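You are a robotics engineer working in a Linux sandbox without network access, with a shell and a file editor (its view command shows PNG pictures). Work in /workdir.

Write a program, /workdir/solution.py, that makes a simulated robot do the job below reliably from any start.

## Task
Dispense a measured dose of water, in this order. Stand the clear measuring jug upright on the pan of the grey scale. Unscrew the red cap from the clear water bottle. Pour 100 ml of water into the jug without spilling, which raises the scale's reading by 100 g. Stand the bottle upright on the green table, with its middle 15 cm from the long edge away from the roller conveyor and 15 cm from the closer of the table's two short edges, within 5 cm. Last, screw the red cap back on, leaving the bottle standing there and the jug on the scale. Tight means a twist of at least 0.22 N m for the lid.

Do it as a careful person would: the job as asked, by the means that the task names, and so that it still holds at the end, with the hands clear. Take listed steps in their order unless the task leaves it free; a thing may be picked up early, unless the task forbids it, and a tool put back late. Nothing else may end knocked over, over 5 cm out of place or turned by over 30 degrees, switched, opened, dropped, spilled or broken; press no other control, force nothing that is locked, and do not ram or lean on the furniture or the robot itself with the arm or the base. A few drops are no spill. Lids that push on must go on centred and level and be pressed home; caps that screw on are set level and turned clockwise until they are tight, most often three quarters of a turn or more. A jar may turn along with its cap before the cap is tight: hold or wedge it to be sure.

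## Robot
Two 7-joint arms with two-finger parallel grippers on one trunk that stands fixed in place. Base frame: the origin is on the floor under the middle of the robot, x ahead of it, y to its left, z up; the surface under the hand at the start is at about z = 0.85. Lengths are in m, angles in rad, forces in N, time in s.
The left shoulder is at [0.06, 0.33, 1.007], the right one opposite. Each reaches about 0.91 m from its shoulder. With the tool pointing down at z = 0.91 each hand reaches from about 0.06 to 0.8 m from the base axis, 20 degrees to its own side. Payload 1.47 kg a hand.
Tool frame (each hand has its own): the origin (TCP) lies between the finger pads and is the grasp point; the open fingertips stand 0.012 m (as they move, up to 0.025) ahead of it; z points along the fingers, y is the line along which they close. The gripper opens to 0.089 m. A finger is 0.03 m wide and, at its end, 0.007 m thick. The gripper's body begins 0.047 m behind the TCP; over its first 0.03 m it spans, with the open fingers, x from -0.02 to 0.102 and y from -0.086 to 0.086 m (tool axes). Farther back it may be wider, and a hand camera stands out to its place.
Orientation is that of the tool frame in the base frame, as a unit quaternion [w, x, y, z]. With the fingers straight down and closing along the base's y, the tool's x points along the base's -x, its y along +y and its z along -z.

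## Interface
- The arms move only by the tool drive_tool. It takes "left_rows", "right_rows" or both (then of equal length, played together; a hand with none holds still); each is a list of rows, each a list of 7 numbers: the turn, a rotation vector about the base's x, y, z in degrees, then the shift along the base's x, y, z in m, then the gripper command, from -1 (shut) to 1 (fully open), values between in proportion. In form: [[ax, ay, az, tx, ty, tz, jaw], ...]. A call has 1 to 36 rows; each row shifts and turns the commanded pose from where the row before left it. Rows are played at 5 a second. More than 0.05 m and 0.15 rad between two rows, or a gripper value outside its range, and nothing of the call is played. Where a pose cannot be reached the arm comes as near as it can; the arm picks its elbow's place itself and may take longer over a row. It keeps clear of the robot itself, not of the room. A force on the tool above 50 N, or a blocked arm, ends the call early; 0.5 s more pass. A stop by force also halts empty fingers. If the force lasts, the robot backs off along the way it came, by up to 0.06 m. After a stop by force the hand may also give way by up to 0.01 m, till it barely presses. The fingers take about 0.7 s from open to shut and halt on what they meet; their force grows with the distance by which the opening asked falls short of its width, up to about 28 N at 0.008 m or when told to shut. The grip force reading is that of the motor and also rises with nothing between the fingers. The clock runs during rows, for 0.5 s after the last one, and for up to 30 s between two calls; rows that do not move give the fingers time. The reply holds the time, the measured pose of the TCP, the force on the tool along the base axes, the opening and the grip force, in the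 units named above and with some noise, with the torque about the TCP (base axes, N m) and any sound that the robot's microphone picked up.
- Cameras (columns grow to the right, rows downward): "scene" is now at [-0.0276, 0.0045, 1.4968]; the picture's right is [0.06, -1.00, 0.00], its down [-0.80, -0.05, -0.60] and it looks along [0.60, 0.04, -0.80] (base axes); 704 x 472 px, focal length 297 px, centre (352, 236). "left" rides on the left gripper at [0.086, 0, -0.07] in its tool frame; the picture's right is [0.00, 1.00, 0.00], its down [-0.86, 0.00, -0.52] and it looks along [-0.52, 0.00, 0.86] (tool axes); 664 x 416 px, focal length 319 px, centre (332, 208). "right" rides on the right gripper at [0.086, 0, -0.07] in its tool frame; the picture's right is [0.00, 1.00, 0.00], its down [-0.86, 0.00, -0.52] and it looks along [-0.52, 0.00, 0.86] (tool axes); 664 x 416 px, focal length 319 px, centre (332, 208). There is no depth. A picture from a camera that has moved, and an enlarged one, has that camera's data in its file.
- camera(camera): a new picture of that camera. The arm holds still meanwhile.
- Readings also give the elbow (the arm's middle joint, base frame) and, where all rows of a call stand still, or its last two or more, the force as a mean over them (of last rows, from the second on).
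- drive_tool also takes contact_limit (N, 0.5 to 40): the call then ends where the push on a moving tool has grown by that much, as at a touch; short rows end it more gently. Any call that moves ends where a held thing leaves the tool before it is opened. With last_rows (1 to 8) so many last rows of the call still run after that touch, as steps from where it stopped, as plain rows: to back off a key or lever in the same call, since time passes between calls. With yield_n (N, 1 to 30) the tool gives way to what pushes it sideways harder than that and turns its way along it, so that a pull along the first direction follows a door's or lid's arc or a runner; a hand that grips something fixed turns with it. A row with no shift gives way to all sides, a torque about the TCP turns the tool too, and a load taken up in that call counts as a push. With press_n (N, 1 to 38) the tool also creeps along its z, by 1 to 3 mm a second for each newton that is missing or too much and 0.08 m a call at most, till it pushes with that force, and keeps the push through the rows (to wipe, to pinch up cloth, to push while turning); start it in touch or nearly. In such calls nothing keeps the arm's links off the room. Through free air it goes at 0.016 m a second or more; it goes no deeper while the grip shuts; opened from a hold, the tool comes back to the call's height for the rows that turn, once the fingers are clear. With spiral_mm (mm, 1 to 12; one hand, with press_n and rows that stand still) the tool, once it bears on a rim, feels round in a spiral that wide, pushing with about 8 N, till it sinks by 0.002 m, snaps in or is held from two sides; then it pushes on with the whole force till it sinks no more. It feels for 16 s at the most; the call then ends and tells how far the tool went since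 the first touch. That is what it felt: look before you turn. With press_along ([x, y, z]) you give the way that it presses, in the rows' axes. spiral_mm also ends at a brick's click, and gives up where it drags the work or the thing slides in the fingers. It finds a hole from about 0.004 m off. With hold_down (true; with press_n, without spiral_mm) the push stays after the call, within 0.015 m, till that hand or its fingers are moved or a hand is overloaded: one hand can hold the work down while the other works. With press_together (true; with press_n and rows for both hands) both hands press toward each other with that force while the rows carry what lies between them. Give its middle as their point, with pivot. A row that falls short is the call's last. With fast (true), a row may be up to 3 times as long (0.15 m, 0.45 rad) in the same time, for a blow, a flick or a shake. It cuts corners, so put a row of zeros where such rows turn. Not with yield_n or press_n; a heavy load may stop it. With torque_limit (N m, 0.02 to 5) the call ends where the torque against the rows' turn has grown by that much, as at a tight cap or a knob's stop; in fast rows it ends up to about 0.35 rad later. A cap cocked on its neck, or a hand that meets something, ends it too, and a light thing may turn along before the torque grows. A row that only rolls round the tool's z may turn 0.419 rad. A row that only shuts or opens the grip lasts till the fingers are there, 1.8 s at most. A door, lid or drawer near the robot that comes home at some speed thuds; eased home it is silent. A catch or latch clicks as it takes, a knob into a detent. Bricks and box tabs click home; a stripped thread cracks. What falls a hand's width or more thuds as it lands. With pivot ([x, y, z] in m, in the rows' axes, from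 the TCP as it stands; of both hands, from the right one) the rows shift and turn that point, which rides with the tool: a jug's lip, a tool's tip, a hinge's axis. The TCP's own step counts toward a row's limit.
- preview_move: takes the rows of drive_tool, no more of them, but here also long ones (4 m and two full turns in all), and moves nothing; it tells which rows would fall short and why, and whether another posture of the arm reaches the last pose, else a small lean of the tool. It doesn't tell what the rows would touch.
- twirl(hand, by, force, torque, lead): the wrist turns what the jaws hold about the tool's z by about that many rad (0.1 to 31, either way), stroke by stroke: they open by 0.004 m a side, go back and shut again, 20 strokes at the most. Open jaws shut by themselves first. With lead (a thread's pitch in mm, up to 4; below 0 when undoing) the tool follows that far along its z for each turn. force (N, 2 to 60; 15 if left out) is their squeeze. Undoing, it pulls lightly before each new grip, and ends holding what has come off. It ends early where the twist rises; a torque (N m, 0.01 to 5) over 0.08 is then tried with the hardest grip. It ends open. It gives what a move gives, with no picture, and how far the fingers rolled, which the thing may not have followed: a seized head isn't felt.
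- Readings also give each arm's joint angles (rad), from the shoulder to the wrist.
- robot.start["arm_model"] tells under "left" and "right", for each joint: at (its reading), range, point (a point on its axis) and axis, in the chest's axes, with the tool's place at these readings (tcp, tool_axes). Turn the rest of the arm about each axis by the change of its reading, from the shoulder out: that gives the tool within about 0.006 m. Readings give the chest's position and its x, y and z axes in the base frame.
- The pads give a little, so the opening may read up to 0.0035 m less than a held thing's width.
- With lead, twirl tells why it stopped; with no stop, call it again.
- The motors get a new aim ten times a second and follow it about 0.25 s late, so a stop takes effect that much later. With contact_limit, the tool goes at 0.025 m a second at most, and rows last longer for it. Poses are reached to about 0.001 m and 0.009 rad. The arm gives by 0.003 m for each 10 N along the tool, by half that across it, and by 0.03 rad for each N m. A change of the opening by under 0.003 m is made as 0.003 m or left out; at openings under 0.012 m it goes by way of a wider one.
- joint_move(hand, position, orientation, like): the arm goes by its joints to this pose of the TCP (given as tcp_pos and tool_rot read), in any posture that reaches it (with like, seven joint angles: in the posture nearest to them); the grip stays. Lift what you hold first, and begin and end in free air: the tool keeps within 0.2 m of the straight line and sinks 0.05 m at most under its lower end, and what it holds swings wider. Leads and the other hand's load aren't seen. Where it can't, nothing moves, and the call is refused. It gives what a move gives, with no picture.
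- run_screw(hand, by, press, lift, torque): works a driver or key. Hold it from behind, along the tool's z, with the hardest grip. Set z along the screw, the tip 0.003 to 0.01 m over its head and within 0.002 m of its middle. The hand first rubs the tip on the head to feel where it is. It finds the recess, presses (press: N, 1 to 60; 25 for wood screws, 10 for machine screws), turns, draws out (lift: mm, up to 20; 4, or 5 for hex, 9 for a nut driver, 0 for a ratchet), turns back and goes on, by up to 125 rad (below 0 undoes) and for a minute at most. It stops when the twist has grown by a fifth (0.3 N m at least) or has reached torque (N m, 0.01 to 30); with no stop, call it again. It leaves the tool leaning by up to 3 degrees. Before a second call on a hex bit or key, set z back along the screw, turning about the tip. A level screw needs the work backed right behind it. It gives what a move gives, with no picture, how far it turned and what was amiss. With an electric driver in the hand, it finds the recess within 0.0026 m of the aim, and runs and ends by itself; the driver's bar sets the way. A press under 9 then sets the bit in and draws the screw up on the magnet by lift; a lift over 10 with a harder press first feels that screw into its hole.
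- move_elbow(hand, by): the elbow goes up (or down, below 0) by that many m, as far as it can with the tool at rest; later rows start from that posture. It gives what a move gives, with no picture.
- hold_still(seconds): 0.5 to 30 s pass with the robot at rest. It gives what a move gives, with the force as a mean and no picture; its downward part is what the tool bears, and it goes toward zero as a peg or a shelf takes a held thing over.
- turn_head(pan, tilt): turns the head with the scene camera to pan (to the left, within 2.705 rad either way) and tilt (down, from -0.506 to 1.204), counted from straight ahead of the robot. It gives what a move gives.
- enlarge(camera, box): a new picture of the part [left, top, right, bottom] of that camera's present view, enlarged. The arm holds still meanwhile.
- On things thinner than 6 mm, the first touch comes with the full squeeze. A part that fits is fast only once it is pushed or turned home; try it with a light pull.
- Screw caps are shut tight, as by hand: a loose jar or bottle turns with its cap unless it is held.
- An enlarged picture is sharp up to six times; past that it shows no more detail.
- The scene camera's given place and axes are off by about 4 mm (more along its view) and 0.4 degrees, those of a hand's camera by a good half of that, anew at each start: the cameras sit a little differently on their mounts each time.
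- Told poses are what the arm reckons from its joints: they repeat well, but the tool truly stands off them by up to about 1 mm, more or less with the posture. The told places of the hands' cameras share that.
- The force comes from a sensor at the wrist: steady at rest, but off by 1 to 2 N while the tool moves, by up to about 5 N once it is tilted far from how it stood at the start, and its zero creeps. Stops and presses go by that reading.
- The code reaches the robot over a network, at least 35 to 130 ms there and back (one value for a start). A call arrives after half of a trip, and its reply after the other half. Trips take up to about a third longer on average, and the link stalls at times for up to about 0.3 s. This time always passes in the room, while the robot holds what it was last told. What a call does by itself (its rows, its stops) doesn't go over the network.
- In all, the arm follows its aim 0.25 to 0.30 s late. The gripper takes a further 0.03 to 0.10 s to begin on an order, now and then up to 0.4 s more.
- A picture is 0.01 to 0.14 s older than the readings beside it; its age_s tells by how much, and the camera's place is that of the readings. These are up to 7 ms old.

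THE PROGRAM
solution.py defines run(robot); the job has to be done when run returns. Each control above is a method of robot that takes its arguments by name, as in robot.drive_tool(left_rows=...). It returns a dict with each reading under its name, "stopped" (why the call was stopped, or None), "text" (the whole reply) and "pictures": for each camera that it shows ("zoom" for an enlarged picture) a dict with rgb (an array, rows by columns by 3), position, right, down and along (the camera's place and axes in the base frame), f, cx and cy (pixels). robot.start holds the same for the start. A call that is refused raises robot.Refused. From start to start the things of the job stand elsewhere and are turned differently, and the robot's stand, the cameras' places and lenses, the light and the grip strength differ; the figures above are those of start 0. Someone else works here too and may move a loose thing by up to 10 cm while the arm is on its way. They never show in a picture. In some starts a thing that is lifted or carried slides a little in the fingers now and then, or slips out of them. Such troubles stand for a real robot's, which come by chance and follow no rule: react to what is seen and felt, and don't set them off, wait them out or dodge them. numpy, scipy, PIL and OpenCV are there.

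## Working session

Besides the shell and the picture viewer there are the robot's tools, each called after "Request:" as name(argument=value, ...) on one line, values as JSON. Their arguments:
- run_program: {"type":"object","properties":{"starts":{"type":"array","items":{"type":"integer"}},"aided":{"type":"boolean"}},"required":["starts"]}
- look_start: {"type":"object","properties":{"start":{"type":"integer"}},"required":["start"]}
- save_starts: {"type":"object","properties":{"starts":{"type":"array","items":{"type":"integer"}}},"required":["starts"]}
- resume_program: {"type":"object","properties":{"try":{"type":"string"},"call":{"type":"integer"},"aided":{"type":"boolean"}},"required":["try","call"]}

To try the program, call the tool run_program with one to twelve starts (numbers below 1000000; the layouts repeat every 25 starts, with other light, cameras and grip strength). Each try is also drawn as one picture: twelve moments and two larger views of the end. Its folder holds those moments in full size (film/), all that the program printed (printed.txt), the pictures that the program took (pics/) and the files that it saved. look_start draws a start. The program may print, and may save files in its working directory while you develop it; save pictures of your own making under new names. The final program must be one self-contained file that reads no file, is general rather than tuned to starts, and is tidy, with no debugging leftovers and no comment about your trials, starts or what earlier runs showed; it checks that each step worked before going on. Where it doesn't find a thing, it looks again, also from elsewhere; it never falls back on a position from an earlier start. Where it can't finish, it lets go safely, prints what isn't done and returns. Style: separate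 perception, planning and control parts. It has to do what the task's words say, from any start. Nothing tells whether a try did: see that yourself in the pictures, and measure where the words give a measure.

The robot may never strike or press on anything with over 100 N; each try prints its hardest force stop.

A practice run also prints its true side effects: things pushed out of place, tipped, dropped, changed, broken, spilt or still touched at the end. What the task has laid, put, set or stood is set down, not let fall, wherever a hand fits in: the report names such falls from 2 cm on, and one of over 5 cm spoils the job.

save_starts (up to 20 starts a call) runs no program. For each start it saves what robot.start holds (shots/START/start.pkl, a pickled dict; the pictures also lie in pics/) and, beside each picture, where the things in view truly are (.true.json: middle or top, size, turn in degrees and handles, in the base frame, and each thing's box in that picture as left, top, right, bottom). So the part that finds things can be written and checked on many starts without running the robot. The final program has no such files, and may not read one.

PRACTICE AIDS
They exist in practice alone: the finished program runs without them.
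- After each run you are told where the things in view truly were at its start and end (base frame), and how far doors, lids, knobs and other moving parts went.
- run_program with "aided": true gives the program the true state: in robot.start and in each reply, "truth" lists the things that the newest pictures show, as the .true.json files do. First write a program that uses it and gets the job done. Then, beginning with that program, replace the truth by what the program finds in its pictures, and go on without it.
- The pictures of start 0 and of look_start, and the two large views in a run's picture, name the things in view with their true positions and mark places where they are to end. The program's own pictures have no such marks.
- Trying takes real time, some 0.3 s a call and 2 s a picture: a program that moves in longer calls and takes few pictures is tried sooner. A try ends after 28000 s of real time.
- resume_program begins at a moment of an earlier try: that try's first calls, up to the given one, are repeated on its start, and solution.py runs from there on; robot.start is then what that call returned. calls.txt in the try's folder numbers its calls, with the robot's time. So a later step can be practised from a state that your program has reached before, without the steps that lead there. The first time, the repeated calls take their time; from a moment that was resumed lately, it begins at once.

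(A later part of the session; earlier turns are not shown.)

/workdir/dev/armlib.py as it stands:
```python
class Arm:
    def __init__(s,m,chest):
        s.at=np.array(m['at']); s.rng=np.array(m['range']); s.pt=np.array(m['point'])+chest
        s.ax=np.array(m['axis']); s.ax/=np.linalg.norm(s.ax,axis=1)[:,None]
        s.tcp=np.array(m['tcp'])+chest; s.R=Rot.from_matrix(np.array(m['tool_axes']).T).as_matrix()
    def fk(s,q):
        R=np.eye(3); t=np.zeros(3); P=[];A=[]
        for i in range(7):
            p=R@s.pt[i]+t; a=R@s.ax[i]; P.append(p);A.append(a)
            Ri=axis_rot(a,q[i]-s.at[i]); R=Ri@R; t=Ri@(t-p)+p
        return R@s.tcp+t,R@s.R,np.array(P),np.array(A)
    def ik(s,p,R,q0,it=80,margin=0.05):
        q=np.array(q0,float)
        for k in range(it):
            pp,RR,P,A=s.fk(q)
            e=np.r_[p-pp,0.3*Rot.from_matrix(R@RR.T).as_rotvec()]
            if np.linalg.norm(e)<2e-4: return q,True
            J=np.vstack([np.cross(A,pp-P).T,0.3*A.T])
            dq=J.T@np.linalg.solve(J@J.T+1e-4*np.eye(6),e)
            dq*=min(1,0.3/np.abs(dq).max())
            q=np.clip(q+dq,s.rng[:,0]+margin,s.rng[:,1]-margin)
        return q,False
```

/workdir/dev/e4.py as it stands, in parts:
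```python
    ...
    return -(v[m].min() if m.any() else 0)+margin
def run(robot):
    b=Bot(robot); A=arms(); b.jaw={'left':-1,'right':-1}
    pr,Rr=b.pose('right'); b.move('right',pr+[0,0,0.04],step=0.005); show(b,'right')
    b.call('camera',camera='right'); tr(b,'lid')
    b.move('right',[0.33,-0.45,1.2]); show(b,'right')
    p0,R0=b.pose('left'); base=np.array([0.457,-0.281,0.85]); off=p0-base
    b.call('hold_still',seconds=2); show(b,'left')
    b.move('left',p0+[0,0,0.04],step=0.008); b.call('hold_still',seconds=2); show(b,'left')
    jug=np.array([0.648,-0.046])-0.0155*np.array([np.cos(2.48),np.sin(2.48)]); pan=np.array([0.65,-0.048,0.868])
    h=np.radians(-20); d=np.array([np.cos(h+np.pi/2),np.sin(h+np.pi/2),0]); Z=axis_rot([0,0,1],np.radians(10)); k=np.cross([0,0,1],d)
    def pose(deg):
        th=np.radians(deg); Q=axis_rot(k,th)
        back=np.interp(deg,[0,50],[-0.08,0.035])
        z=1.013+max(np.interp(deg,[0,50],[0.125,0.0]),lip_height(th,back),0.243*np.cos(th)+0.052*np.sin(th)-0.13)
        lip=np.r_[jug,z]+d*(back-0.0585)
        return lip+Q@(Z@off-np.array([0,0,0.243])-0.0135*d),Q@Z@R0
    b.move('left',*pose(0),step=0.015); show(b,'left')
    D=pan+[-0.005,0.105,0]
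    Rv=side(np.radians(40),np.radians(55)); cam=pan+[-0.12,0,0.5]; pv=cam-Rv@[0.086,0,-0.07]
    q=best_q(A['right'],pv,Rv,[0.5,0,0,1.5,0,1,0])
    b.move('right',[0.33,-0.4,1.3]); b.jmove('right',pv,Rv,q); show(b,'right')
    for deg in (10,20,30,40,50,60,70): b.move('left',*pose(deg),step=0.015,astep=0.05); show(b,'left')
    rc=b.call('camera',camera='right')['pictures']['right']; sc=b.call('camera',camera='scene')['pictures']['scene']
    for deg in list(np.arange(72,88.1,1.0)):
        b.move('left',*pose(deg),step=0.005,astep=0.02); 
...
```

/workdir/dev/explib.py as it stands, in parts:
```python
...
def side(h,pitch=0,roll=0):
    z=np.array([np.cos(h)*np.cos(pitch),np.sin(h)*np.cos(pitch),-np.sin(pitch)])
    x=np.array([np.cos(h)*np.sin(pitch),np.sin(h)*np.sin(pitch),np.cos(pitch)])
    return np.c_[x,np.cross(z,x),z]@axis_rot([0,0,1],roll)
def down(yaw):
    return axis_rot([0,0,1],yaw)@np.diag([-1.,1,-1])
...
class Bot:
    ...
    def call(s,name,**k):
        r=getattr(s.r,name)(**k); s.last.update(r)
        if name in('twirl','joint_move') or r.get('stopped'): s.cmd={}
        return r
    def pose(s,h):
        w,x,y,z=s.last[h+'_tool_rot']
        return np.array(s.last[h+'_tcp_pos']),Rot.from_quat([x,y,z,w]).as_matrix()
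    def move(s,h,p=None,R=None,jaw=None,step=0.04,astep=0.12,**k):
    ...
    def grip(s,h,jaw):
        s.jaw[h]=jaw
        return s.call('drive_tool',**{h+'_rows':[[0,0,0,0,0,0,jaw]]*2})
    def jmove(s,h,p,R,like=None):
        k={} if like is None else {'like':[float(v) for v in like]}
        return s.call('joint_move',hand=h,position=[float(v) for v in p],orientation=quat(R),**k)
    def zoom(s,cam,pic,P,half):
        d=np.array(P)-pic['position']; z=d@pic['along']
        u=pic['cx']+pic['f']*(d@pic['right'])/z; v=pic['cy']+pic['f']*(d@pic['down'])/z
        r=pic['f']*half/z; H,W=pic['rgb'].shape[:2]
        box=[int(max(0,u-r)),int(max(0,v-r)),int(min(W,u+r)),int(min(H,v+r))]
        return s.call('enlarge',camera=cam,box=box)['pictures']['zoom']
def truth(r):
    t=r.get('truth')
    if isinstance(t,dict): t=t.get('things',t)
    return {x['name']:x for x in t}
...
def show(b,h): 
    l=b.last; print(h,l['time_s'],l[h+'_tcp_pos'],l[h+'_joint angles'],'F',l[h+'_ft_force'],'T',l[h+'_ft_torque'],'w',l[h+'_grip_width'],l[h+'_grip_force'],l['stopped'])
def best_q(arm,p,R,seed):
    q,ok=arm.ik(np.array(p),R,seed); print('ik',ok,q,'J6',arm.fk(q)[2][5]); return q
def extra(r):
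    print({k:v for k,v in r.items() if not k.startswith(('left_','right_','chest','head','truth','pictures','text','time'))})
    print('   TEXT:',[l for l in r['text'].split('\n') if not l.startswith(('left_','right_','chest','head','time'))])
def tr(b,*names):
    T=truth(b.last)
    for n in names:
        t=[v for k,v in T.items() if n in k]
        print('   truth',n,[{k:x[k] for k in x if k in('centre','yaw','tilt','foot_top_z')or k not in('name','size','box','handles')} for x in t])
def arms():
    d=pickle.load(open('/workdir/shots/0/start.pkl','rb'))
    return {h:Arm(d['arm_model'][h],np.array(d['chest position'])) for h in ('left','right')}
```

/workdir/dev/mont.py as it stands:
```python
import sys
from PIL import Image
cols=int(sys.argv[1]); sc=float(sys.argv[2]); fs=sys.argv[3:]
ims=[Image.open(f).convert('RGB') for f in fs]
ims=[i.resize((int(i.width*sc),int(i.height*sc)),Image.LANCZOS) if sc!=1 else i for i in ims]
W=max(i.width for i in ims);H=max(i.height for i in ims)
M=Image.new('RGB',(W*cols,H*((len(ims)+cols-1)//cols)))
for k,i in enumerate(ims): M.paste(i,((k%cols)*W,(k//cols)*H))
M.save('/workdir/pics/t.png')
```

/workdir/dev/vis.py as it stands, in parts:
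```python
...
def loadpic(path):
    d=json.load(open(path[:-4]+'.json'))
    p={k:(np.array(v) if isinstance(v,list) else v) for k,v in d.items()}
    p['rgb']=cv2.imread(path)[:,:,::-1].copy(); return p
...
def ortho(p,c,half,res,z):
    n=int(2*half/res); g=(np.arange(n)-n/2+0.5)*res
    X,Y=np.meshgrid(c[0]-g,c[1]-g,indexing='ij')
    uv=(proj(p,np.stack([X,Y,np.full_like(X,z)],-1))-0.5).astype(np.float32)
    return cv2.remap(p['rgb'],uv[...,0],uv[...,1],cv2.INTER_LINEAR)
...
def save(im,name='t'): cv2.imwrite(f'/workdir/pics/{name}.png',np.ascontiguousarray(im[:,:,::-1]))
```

Request:
resume_program(try="007_start2", call=53, aided=true)

```text
start 2: the program ran to its end; ended at 196 s after 111 calls; force stops 0; side effects: white spirit tipped; white spirit is still touched; white spirit/cap is still touched; picture: runs/009_start2/film.png
truly, at the start (base frame, m): measuring jug middle [0.405, 0.158, 0.922], turned 120.0 degrees; kitchen scale pan top [0.65, -0.048, 0.868], turned 180.0 degrees; deionised water bottle middle [0.457, -0.281, 0.971], turned 160.0 degrees; deburring table top [0.45, 0.08, 0.85], turned 180.0 degrees; lid middle [0.457, -0.281, 1.085], turned 160.0 degrees; kitchen scale tare button middle [0.595, 0.056, 0.869], slid to -0.0 (shut 0.0, open 0.002); kitchen scale middle [0.65, -0.03, 0.859], turned 180.0 degrees; silver tube sample middle [0.491, 0.348, 0.87], turned -83.0 degrees
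truly, at the end (base frame, m): measuring jug middle [0.648, -0.046, 0.94], turned 142.0 degrees; kitchen scale pan top [0.65, -0.048, 0.868], turned 180.0 degrees; deionised water bottle middle [0.612, -0.189, 1.03], turned 164.0 degrees; deburring table top [0.45, 0.08, 0.85], turned 180.0 degrees; lid middle [0.515, -0.061, 1.246], turned 18.0 degrees; kitchen scale middle [0.65, -0.03, 0.859], turned 180.0 degrees; silver tube sample middle [0.89, -0.135, 0.958], turned 180.0 degrees; kitchen scale tare button middle [0.595, 0.056, 0.869], slid to -0.0 (shut 0.0, open 0.002); lid middle [0.92, -0.29, 1.065], turned -90.0 degrees; motor oil bottle middle [0.92, -0.29, 0.961], turned -90.0 degrees
truly, parts that move: kitchen scale tare button slides from 0 (shut) to 2 (open) mm: -0 at the start, -0 to -0 on the way, -0 at the end
4, 0.157, 1.628, -2.304, 0.717, -0.548] F [-1.4, -0.1, -3.8] T [0.15, 0.09, 0.03] w 0.0738 27.7 None
left 112.8 [0.6093, -0.1964, 1.0136] [0.702, 0.552, 0.187, 1.634, -2.337, 0.702, -0.368] F [-1.3, -0.1, -4.0] T [0.17, 0.06, 0.03] w 0.0738 27.7 None
left 114.2 [0.6099, -0.1925, 1.0148] [0.667, 0.543, 0.216, 1.653, -2.393, 0.703, -0.162] F [-1.8, -0.1, -4.4] T [0.17, -0.01, 0.04] w 0.0738 28.1 None
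left 115.6 [0.6126, -0.1864, 1.0134] [0.625, 0.538, 0.248, 1.674, -2.454, 0.707, 0.054] F [-1.1, 0.1, -3.8] T [0.26, 0.08, 0.03] w 0.0738 28.2 None
left 117.0 [0.6151, -0.1788, 1.0243] [0.579, 0.511, 0.279, 1.693, -2.499, 0.696, 0.244] F [-1.3, -0.1, -4.0] T [0.27, 0.03, 0.04] w 0.0738 27.9 None
left 118.3 [0.6124, -0.1889, 1.0215] [0.565, 0.538, 0.318, 1.681, -2.522, 0.726, 0.41] F [-1.0, -0.3, -4.1] T [0.28, 0.02, 0.06] w 0.0738 28.0 None
left 119.7 [0.6095, -0.1957, 1.0267] [0.543, 0.546, 0.358, 1.672, -2.538, 0.745, 0.579] F [-1.3, -0.1, -3.9] T [0.29, 0.05, 0.05] w 0.0738 27.6 None
72.0 122.5 72.46 [-1.4, -0.2, -3.8]
72.0 124.1 72.46 [-1.3, -0.1, -3.8]
73.0 126.7 73.55 [-1.3, -0.2, -3.8]
73.0 128.3 73.47 [-1.4, -0.1, -3.8]
74.0 130.8 74.48 [-1.2, -0.2, -3.9]
74.0 132.4 74.48 [-1.2, 0.0, -3.8]
75.0 135.2 75.47 [-0.9, -0.2, -4.0]
75.0 136.8 75.47 [-1.0, -0.2, -4.0]
76.0 139.2 76.15 [-1.0, 0.1, -4.0]
76.0 140.9 76.15 [-1.4, -0.1, -4.0]
77.0 143.3 77.61 [-1.3, -0.2, -3.8]
77.0 144.9 77.61 [-1.0, -0.2, -3.8]
78.0 147.4 78.22 [-1.3, 0.0, -3.9]
78.0 149.0 78.22 [-1.3, -0.2, -4.1]
79.0 151.4 79.24 [-1.2, 0.0, -3.9]
79.0 153.1 79.24 [-1.3, 0.0, -3.8]
80.0 155.5 80.2 [-1.4, -0.1, -3.9]
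80.0 157.2 80.2 [-1.3, -0.1, -4.0]
81.0 159.6 81.47 [-1.3, 0.0, -4.0]
81.0 161.2 81.47 [-1.2, 0.0, -4.0]
82.0 163.8 82.31 [-1.3, -0.1, -3.8]
82.0 165.5 82.31 [-1.3, -0.1, -3.8]
83.0 168.1 83.57 [-1.0, -0.1, -4.0]
83.0 169.8 83.57 [-1.1, -0.1, -3.8]
84.0 172.2 84.3 [-1.2, 0.0, -3.7]
84.0 173.9 84.3 [-1.1, 0.1, -3.6]
85.0 176.3 85.1 [-1.0, 0.0, -3.4]
85.0 178.0 85.1 [-1.2, -0.1, -3.4]
86.0 180.4 86.32 [-1.0, -0.1, -3.2]
86.0 182.1 86.32 [-1.2, -0.1, -3.1]
87.0 184.5 87.27 [-1.0, -0.4, -2.9]
87.0 186.2 87.27 [-1.0, -0.2, -2.9]
88.0 188.6 88.37 [-1.2, -0.3, -2.5]
88.0 190.3 88.37 [-1.1, -0.2, -2.4]
left 191.6 [0.6079, -0.1988, 1.0364] [0.515, 0.543, 0.396, 1.67, -2.555, 0.754, 0.747] F [-1.4, -0.3, -2.2] T [0.24, 0.1, 0.09] w 0.0738 27.8 None
left 193.1 [0.6094, -0.1958, 1.0268] [0.545, 0.546, 0.358, 1.674, -2.538, 0.747, 0.578] F [-1.2, -0.4, -2.5] T [0.25, 0.05, 0.09] w 0.0738 27.8 None
```

```bash
cd /workdir/runs/009_start2; cat > /workdir/dev/t4.py <<'EOF'
from vis import *
import glob,sys
fs=sorted(glob.glob('/workdir/runs/009_start2/pics/*zoom.png'))[1:]
T=[];big=[]
for f in fs:
    p=loadpic(f)
    if p['f']>1200: T.append(np.rot90(ortho(p,[0.645,0.057],0.04,0.0004,0.868))[50:150])
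    else: big.append(p['rgb'])
T=T[-21:]
A=np.vstack([np.hstack(T[i:i+7]) for i in range(0,len(T),7)])
r=loadpic(sorted(glob.glob('/workdir/runs/009_start2/pics/*right.png'))[-1])['rgb']
B=np.zeros((416,1400,3),np.uint8); B[:,:664]=r; B[:,700:700+664]=big[-1]
save(np.vstack([A,B]))
EOF
cd /workdir/dev; python3 t4.py; tail -2 ../runs/009_start2/calls.txt
```

```text
163 195.7 s hold_still
164 195.8 s enlarge
```

View /workdir/pics/t.png

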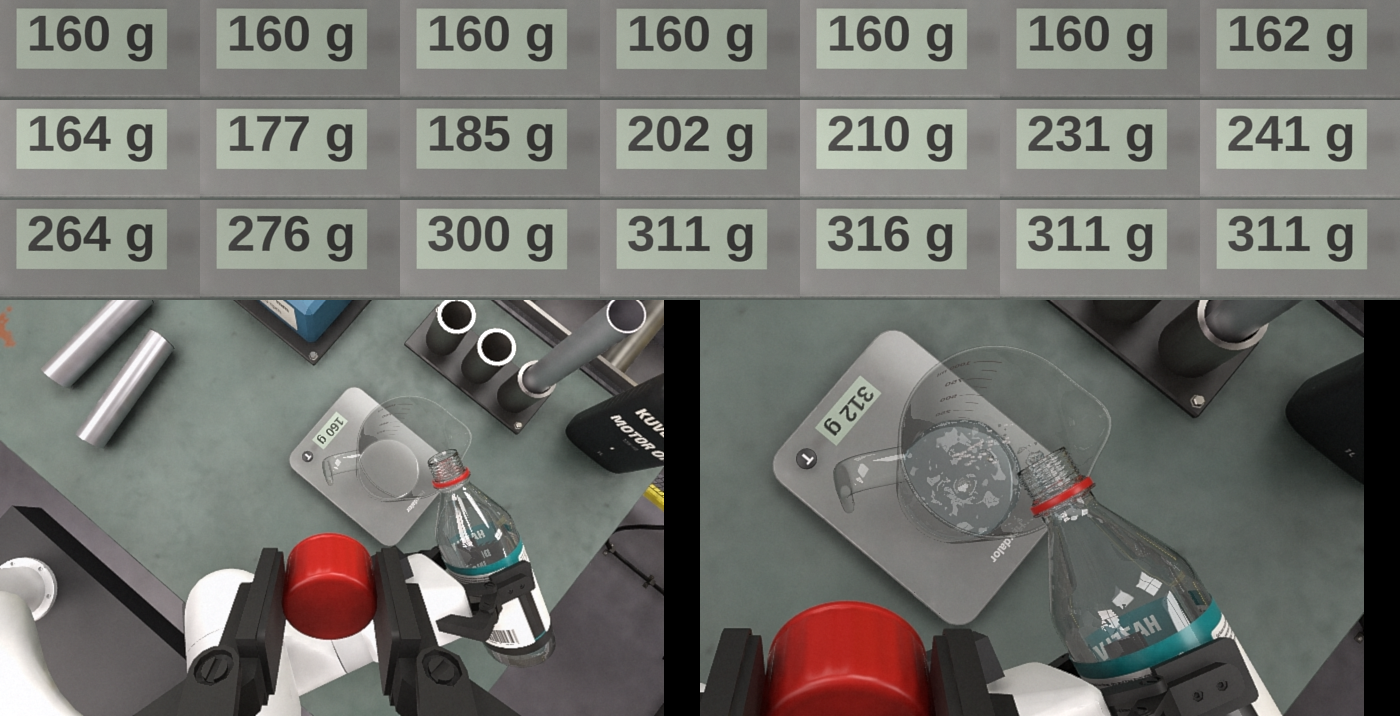

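```bash
cd /workdir && python3 - <<'EOF'
s=open('dev/e4.py').read()
head=s[:s.index("def run(")]
body='''def run(robot):
    b=Bot(robot); A=arms(); b.jaw={'left':-1,'right':-1}
    b.call('hold_still',seconds=0.5)
    R0=side(np.radians(-30),np.radians(6),np.pi); off=np.array([0,0,0.114])
'''+s[s.index("    jug=np.array"):s.index("    b.move('left',*pose(0)")]+'''
    for deg in (60,50,40,30,20,10,0): b.move('left',*pose(deg),step=0.015,astep=0.05)
    goal=np.array([0.44,-0.25,0.85])
    b.move('left',goal+off+[0,0,0.03],R0,step=0.015); show(b,'left')
    b.move('left',goal+off+[0,0,-0.01],R0,step=0.002,contact_limit=4); show(b,'left')
    b.call('hold_still',seconds=1); show(b,'left')
    b.grip('left',1); show(b,'left'); b.call('camera',camera='scene'); tr(b,'water')
    b.call('hold_still',seconds=1)
    b.grip('left',-1); show(b,'left'); b.call('camera',camera='scene'); tr(b,'water')
    R2=down(np.radians(180)); c=goal+[0,0,0.246+0.008]
    q=best_q(A['right'],c+[0,0,0.08],R2,[0,0,0,1.5,0,1.5,0])
    b.jmove('right',c+[0,0,0.10],R2,q); show(b,'right')
    for dz in (0.06,0.04,0.027):
        b.move('right',c+[0,0,dz],R2,step=0.01); show(b,'right')
        rc=b.call('camera',camera='right')['pictures']['right']; b.zoom('right',rc,c+[0,0,-0.005],0.04); tr(b,'lid')
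    b.move('right',c,R2,step=0.001,contact_limit=3); show(b,'right')
    b.call('hold_still',seconds=1); show(b,'right');  rc=b.call('camera',camera='right')['pictures']['right']; b.zoom('right',rc,c+[0,0,-0.005],0.04);tr(b,'lid')
    r=b.call('twirl',hand='right',by=12.0,force=30,lead=3.0,torque=0.4); extra(r); show(b,'right'); show(b,'left')
    rc=b.call('camera',camera='right')['pictures']['right']; b.zoom('right',rc,c+[0,0,-0.005],0.04); tr(b,'water','lid')
'''
open('dev/e5.py','w').write(head+body)
EOF
cat dev/explib.py dev/armlib.py dev/e5.py > solution.py
```

```text
(no output)
```

Request:
resume_program(try="009_start2", call=164, aided=true)

```text
start 2: the program ran to its end; ended at 280 s after 33 calls; force stops 0; side effects: white spirit is still touched; picture: runs/010_start2/film.png
truly, at the start (base frame, m): measuring jug middle [0.405, 0.158, 0.922], turned 120.0 degrees; kitchen scale pan top [0.65, -0.048, 0.868], turned 180.0 degrees; deionised water bottle middle [0.457, -0.281, 0.971], turned 160.0 degrees; deburring table top [0.45, 0.08, 0.85], turned 180.0 degrees; lid middle [0.457, -0.281, 1.085], turned 160.0 degrees; kitchen scale tare button middle [0.595, 0.056, 0.869], slid to -0.0 (shut 0.0, open 0.002); kitchen scale middle [0.65, -0.03, 0.859], turned 180.0 degrees; silver tube sample middle [0.491, 0.348, 0.87], turned -83.0 degrees
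truly, at the end (base frame, m): measuring jug middle [0.648, -0.046, 0.94], turned 142.0 degrees; kitchen scale pan top [0.65, -0.048, 0.868], turned 180.0 degrees; deionised water bottle middle [0.441, -0.251, 0.972], turned 160.0 degrees; deburring table top [0.45, 0.08, 0.85], turned 180.0 degrees; lid middle [0.441, -0.251, 1.086], turned -81.0 degrees; kitchen scale middle [0.65, -0.03, 0.859], turned 180.0 degrees
truly, parts that move: kitchen scale tare button slides from 0 (shut) to 2 (open) mm: -0 at the start, -0 to -0 on the way, -0 at the end
1.7175  0.1874] J6 [ 0.3653 -0.2642  1.4309]
right 221.4 [0.4398, -0.25, 1.2043] [0.098, -0.206, 0.089, 1.567, 0.021, 1.775, 0.192] F [-0.3, 0.0, 0.3] T [-0.02, -0.06, 0.0] w 0.0343 27.8 None
right 223.0 [0.4399, -0.2503, 1.1643] [0.099, -0.255, 0.087, 1.737, 0.024, 1.656, 0.178] F [-0.3, 0.1, 0.3] T [-0.04, -0.05, -0.01] w 0.0343 28.0 None
   truth lid [{'centre': [0.439, -0.25, 1.145], 'yaw': -18.0, 'tilt': 1, 'foot_top_z': [1.134, 1.157]}]
right 224.3 [0.4398, -0.2503, 1.1437] [0.099, -0.274, 0.087, 1.815, 0.024, 1.599, 0.176] F [-0.3, -0.1, 0.3] T [-0.01, -0.05, 0.0] w 0.0343 28.0 None
   truth lid [{'centre': [0.439, -0.25, 1.125], 'yaw': -18.0, 'tilt': 1, 'foot_top_z': [1.114, 1.136]}]
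right 225.5 [0.4398, -0.2501, 1.1306] [0.099, -0.284, 0.087, 1.862, 0.026, 1.56, 0.175] F [-0.1, 0.1, 0.1] T [-0.04, -0.02, 0.0] w 0.0343 28.1 None
   truth lid [{'centre': [0.439, -0.25, 1.112], 'yaw': -18.0, 'tilt': 1, 'foot_top_z': [1.101, 1.123]}]
stopped stopped in row 11 (right hand): the force on the tool changed by as much as was asked; the commanded pose now lies on the row's line, as far along as the tool got
right 228.4 [0.4401, -0.2503, 1.1229] [0.099, -0.29, 0.087, 1.89, 0.026, 1.539, 0.175] F [-0.5, -0.1, 0.8] T [0.0, -0.05, 0.0] w 0.0343 27.8 stopped in row 11 (right hand): the force on the tool changed by as much as was asked; the commanded pose now lies on the row's line, as far along as the tool got
right 230.0 [0.4401, -0.2503, 1.1229] [0.099, -0.29, 0.087, 1.89, 0.026, 1.539, 0.175] F [-0.1, -0.2, 0.5] T [0.02, -0.03, 0.01] w 0.0343 27.9 None
   truth lid [{'centre': [0.439, -0.25, 1.104], 'yaw': -18.0, 'tilt': 1, 'foot_top_z': [1.093, 1.115]}]
{'stopped': 'the twist at the wrist rose to the torque asked for', 'fingers rolled': 7.121, 'strokes': 5}
   TEXT: ['fingers rolled: 7.121', 'strokes: 5', 'stopped: the twist at the wrist rose to the torque asked for']
right 280.1 [0.4403, -0.2507, 1.1179] [0.077, -0.286, 0.099, 1.901, 0.042, 1.532, 0.325] F [-0.1, 0.1, 0.2] T [-0.03, -0.01, 0.0] w 0.0511 0.1 the twist at the wrist rose to the torque asked for
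left 280.1 [0.4394, -0.2496, 0.9646] [0.939, 0.456, 0.234, 1.939, -2.33, 0.942, -0.604] F [-1.2, -0.7, 1.3] T [0.13, 0.14, 0.08] w 0.0738 27.2 the twist at the wrist rose to the torque asked for
   truth water [{'centre': [0.441, -0.251, 0.972], 'yaw': 160.0, 'tilt': 0, 'foot_top_z': [0.85, 1.093]}]
   truth lid [{'centre': [0.441, -0.251, 1.086], 'yaw': -81.0, 'tilt': 0, 'foot_top_z': [1.074, 1.097]}]
```

```bash
cd /workdir/runs/010_start2; head -11 printed.txt | cut -c1-220; grep -n twirl calls.txt; tail -12 calls.txt | tr '\n' ';'; python3 /workdir/dev/mont.py 3 0.9 $(ls pics/*right.png | tail -5|head -1) $(ls pics/*zoom.png | tail -n 5)
```

```text
left 209.7 [0.4391, -0.2497, 0.9941] [0.934, 0.401, 0.237, 1.932, -2.278, 0.902, -0.66] F [-1.0, -0.1, -2.0] T [0.15, 0.14, 0.04] w 0.0738 27.5 None
stopped stopped in row 19 (left hand): the force on the tool changed by as much as was asked; the commanded pose now lies on the row's line, as far along as the tool got
left 214.0 [0.4395, -0.2494, 0.9644] [0.937, 0.456, 0.234, 1.939, -2.328, 0.939, -0.604] F [-1.0, -0.4, -1.1] T [0.16, 0.14, 0.09] w 0.0738 27.5 stopped in row 19 (left hand): the force on the tool changed by as much as 
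left 215.6 [0.4396, -0.2495, 0.9645] [0.937, 0.456, 0.234, 1.939, -2.33, 0.941, -0.604] F [-1.2, -0.5, -2.2] T [0.15, 0.12, 0.12] w 0.0738 27.9 None
left 216.8 [0.4396, -0.2495, 0.9646] [0.937, 0.456, 0.234, 1.939, -2.33, 0.941, -0.604] F [-1.3, -0.5, 1.3] T [0.14, 0.11, 0.11] w 0.0886 0.1 None
   truth water [{'centre': [0.441, -0.251, 0.971], 'yaw': 160.0, 'tilt': 0, 'foot_top_z': [0.85, 1.093]}]
left 219.8 [0.4394, -0.2496, 0.9646] [0.939, 0.456, 0.234, 1.939, -2.33, 0.942, -0.604] F [-1.2, -0.5, 1.3] T [0.16, 0.11, 0.09] w 0.0738 27.9 None
   truth water [{'centre': [0.441, -0.251, 0.971], 'yaw': 160.0, 'tilt': 0, 'foot_top_z': [0.85, 1.093]}]
ik True [ 0.0953 -0.2295  0.0913  1.6527  0.0209  1.7175  0.1874] J6 [ 0.3653 -0.2642  1.4309]
right 221.4 [0.4398, -0.25, 1.2043] [0.098, -0.206, 0.089, 1.567, 0.021, 1.775, 0.192] F [-0.3, 0.0, 0.3] T [-0.02, -0.06, 0.0] w 0.0343 27.8 None
right 223.0 [0.4399, -0.2503, 1.1643] [0.099, -0.255, 0.087, 1.737, 0.024, 1.656, 0.178] F [-0.3, 0.1, 0.3] T [-0.04, -0.05, -0.01] w 0.0343 28.0 None
50:50 90.4 s twirl
195:195 280.1 s twirl
186 224.4 s camera;187 224.5 s enlarge;188 225.5 s drive_tool;189 225.5 s camera;190 225.6 s enlarge;191 228.4 s drive_tool;192 230.0 s hold_still;193 230.0 s camera;194 230.1 s enlarge;195 280.1 s twirl;196 280.1 s camera;197 280.2 s enlarge;
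```

View /workdir/pics/t.png

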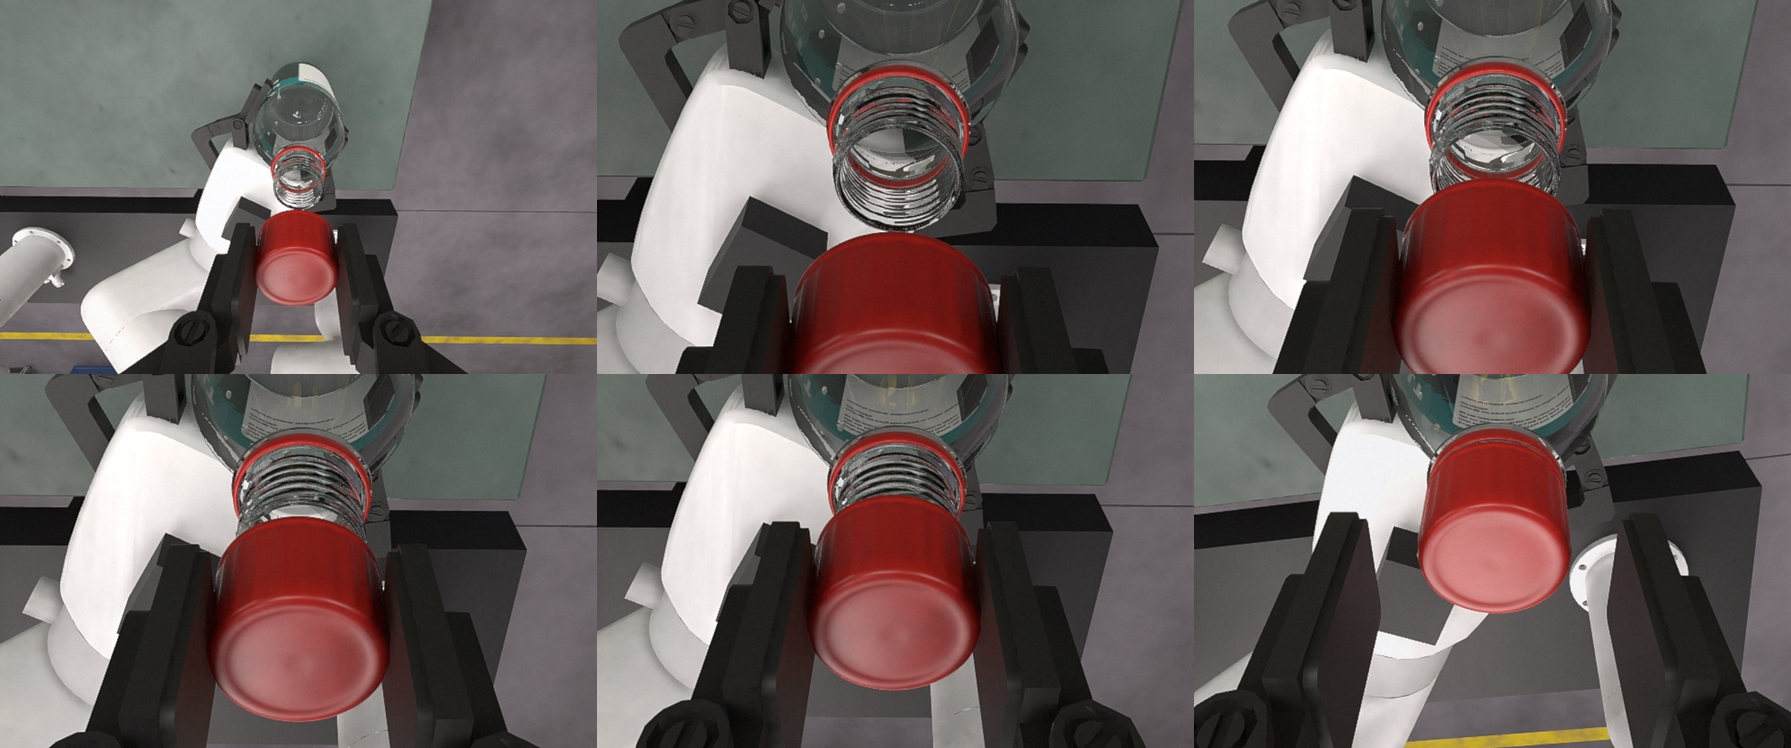

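```bash
cd /workdir && cat > dev/e6.py <<'EOF'
import json
def zbox(b,pic,pts):
    d=np.array(pts)-pic['position']; z=d@pic['along']
    u=pic['cx']+pic['f']*(d@pic['right'])/z; v=pic['cy']+pic['f']*(d@pic['down'])/z
    H,W=pic['rgb'].shape[:2]
    return b.call('enlarge',camera='scene',box=[int(max(0,u.min())),int(max(0,v.min())),int(min(W,u.max())),int(min(H,v.max()))])
def run(robot):
    b=Bot(robot); T=truth(robot.start)
    A={h:Arm(robot.start['arm_model'][h],np.array(robot.start['chest position'])) for h in ('left','right')}
    for h,s in (('left',1),('right',-1)):
        p=np.array([0.28,0.46*s,1.27]); R=down(np.radians(180+s*90)*0+np.radians(-90*s))
        q=best_q(A[h],p,R,[0,-0.5,0,1.5,0,2,0]); b.jmove(h,p,R,q); show(b,h)
    b.call('turn_head',pan=0.0,tilt=0.85)
    sc=b.call('camera',camera='scene')['pictures']['scene']; T.update(truth(b.last))
    json.dump(T,open('truth.json','w'))
    for y0,y1 in ((-0.08,0.40),(-0.42,0.08)):
        zbox(b,sc,[[x,y,z] for x in (0.24,0.72) for y in (y0,y1) for z in (0.85,0.9)])
    b.zoom('scene',sc,T['measuring jug']['centre'],0.14)
    b.zoom('scene',sc,np.array(T['kitchen scale pan']['top'])+[0,0.018,0],0.12)
    b.zoom('scene',sc,np.array(T['deionised water bottle']['centre'])+[0,0,0.02],0.13)
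    b.call('camera',camera='left'); b.call('camera',camera='right')
EOF
cat dev/explib.py dev/armlib.py dev/e6.py > solution.py
```

```text
(no output)
```

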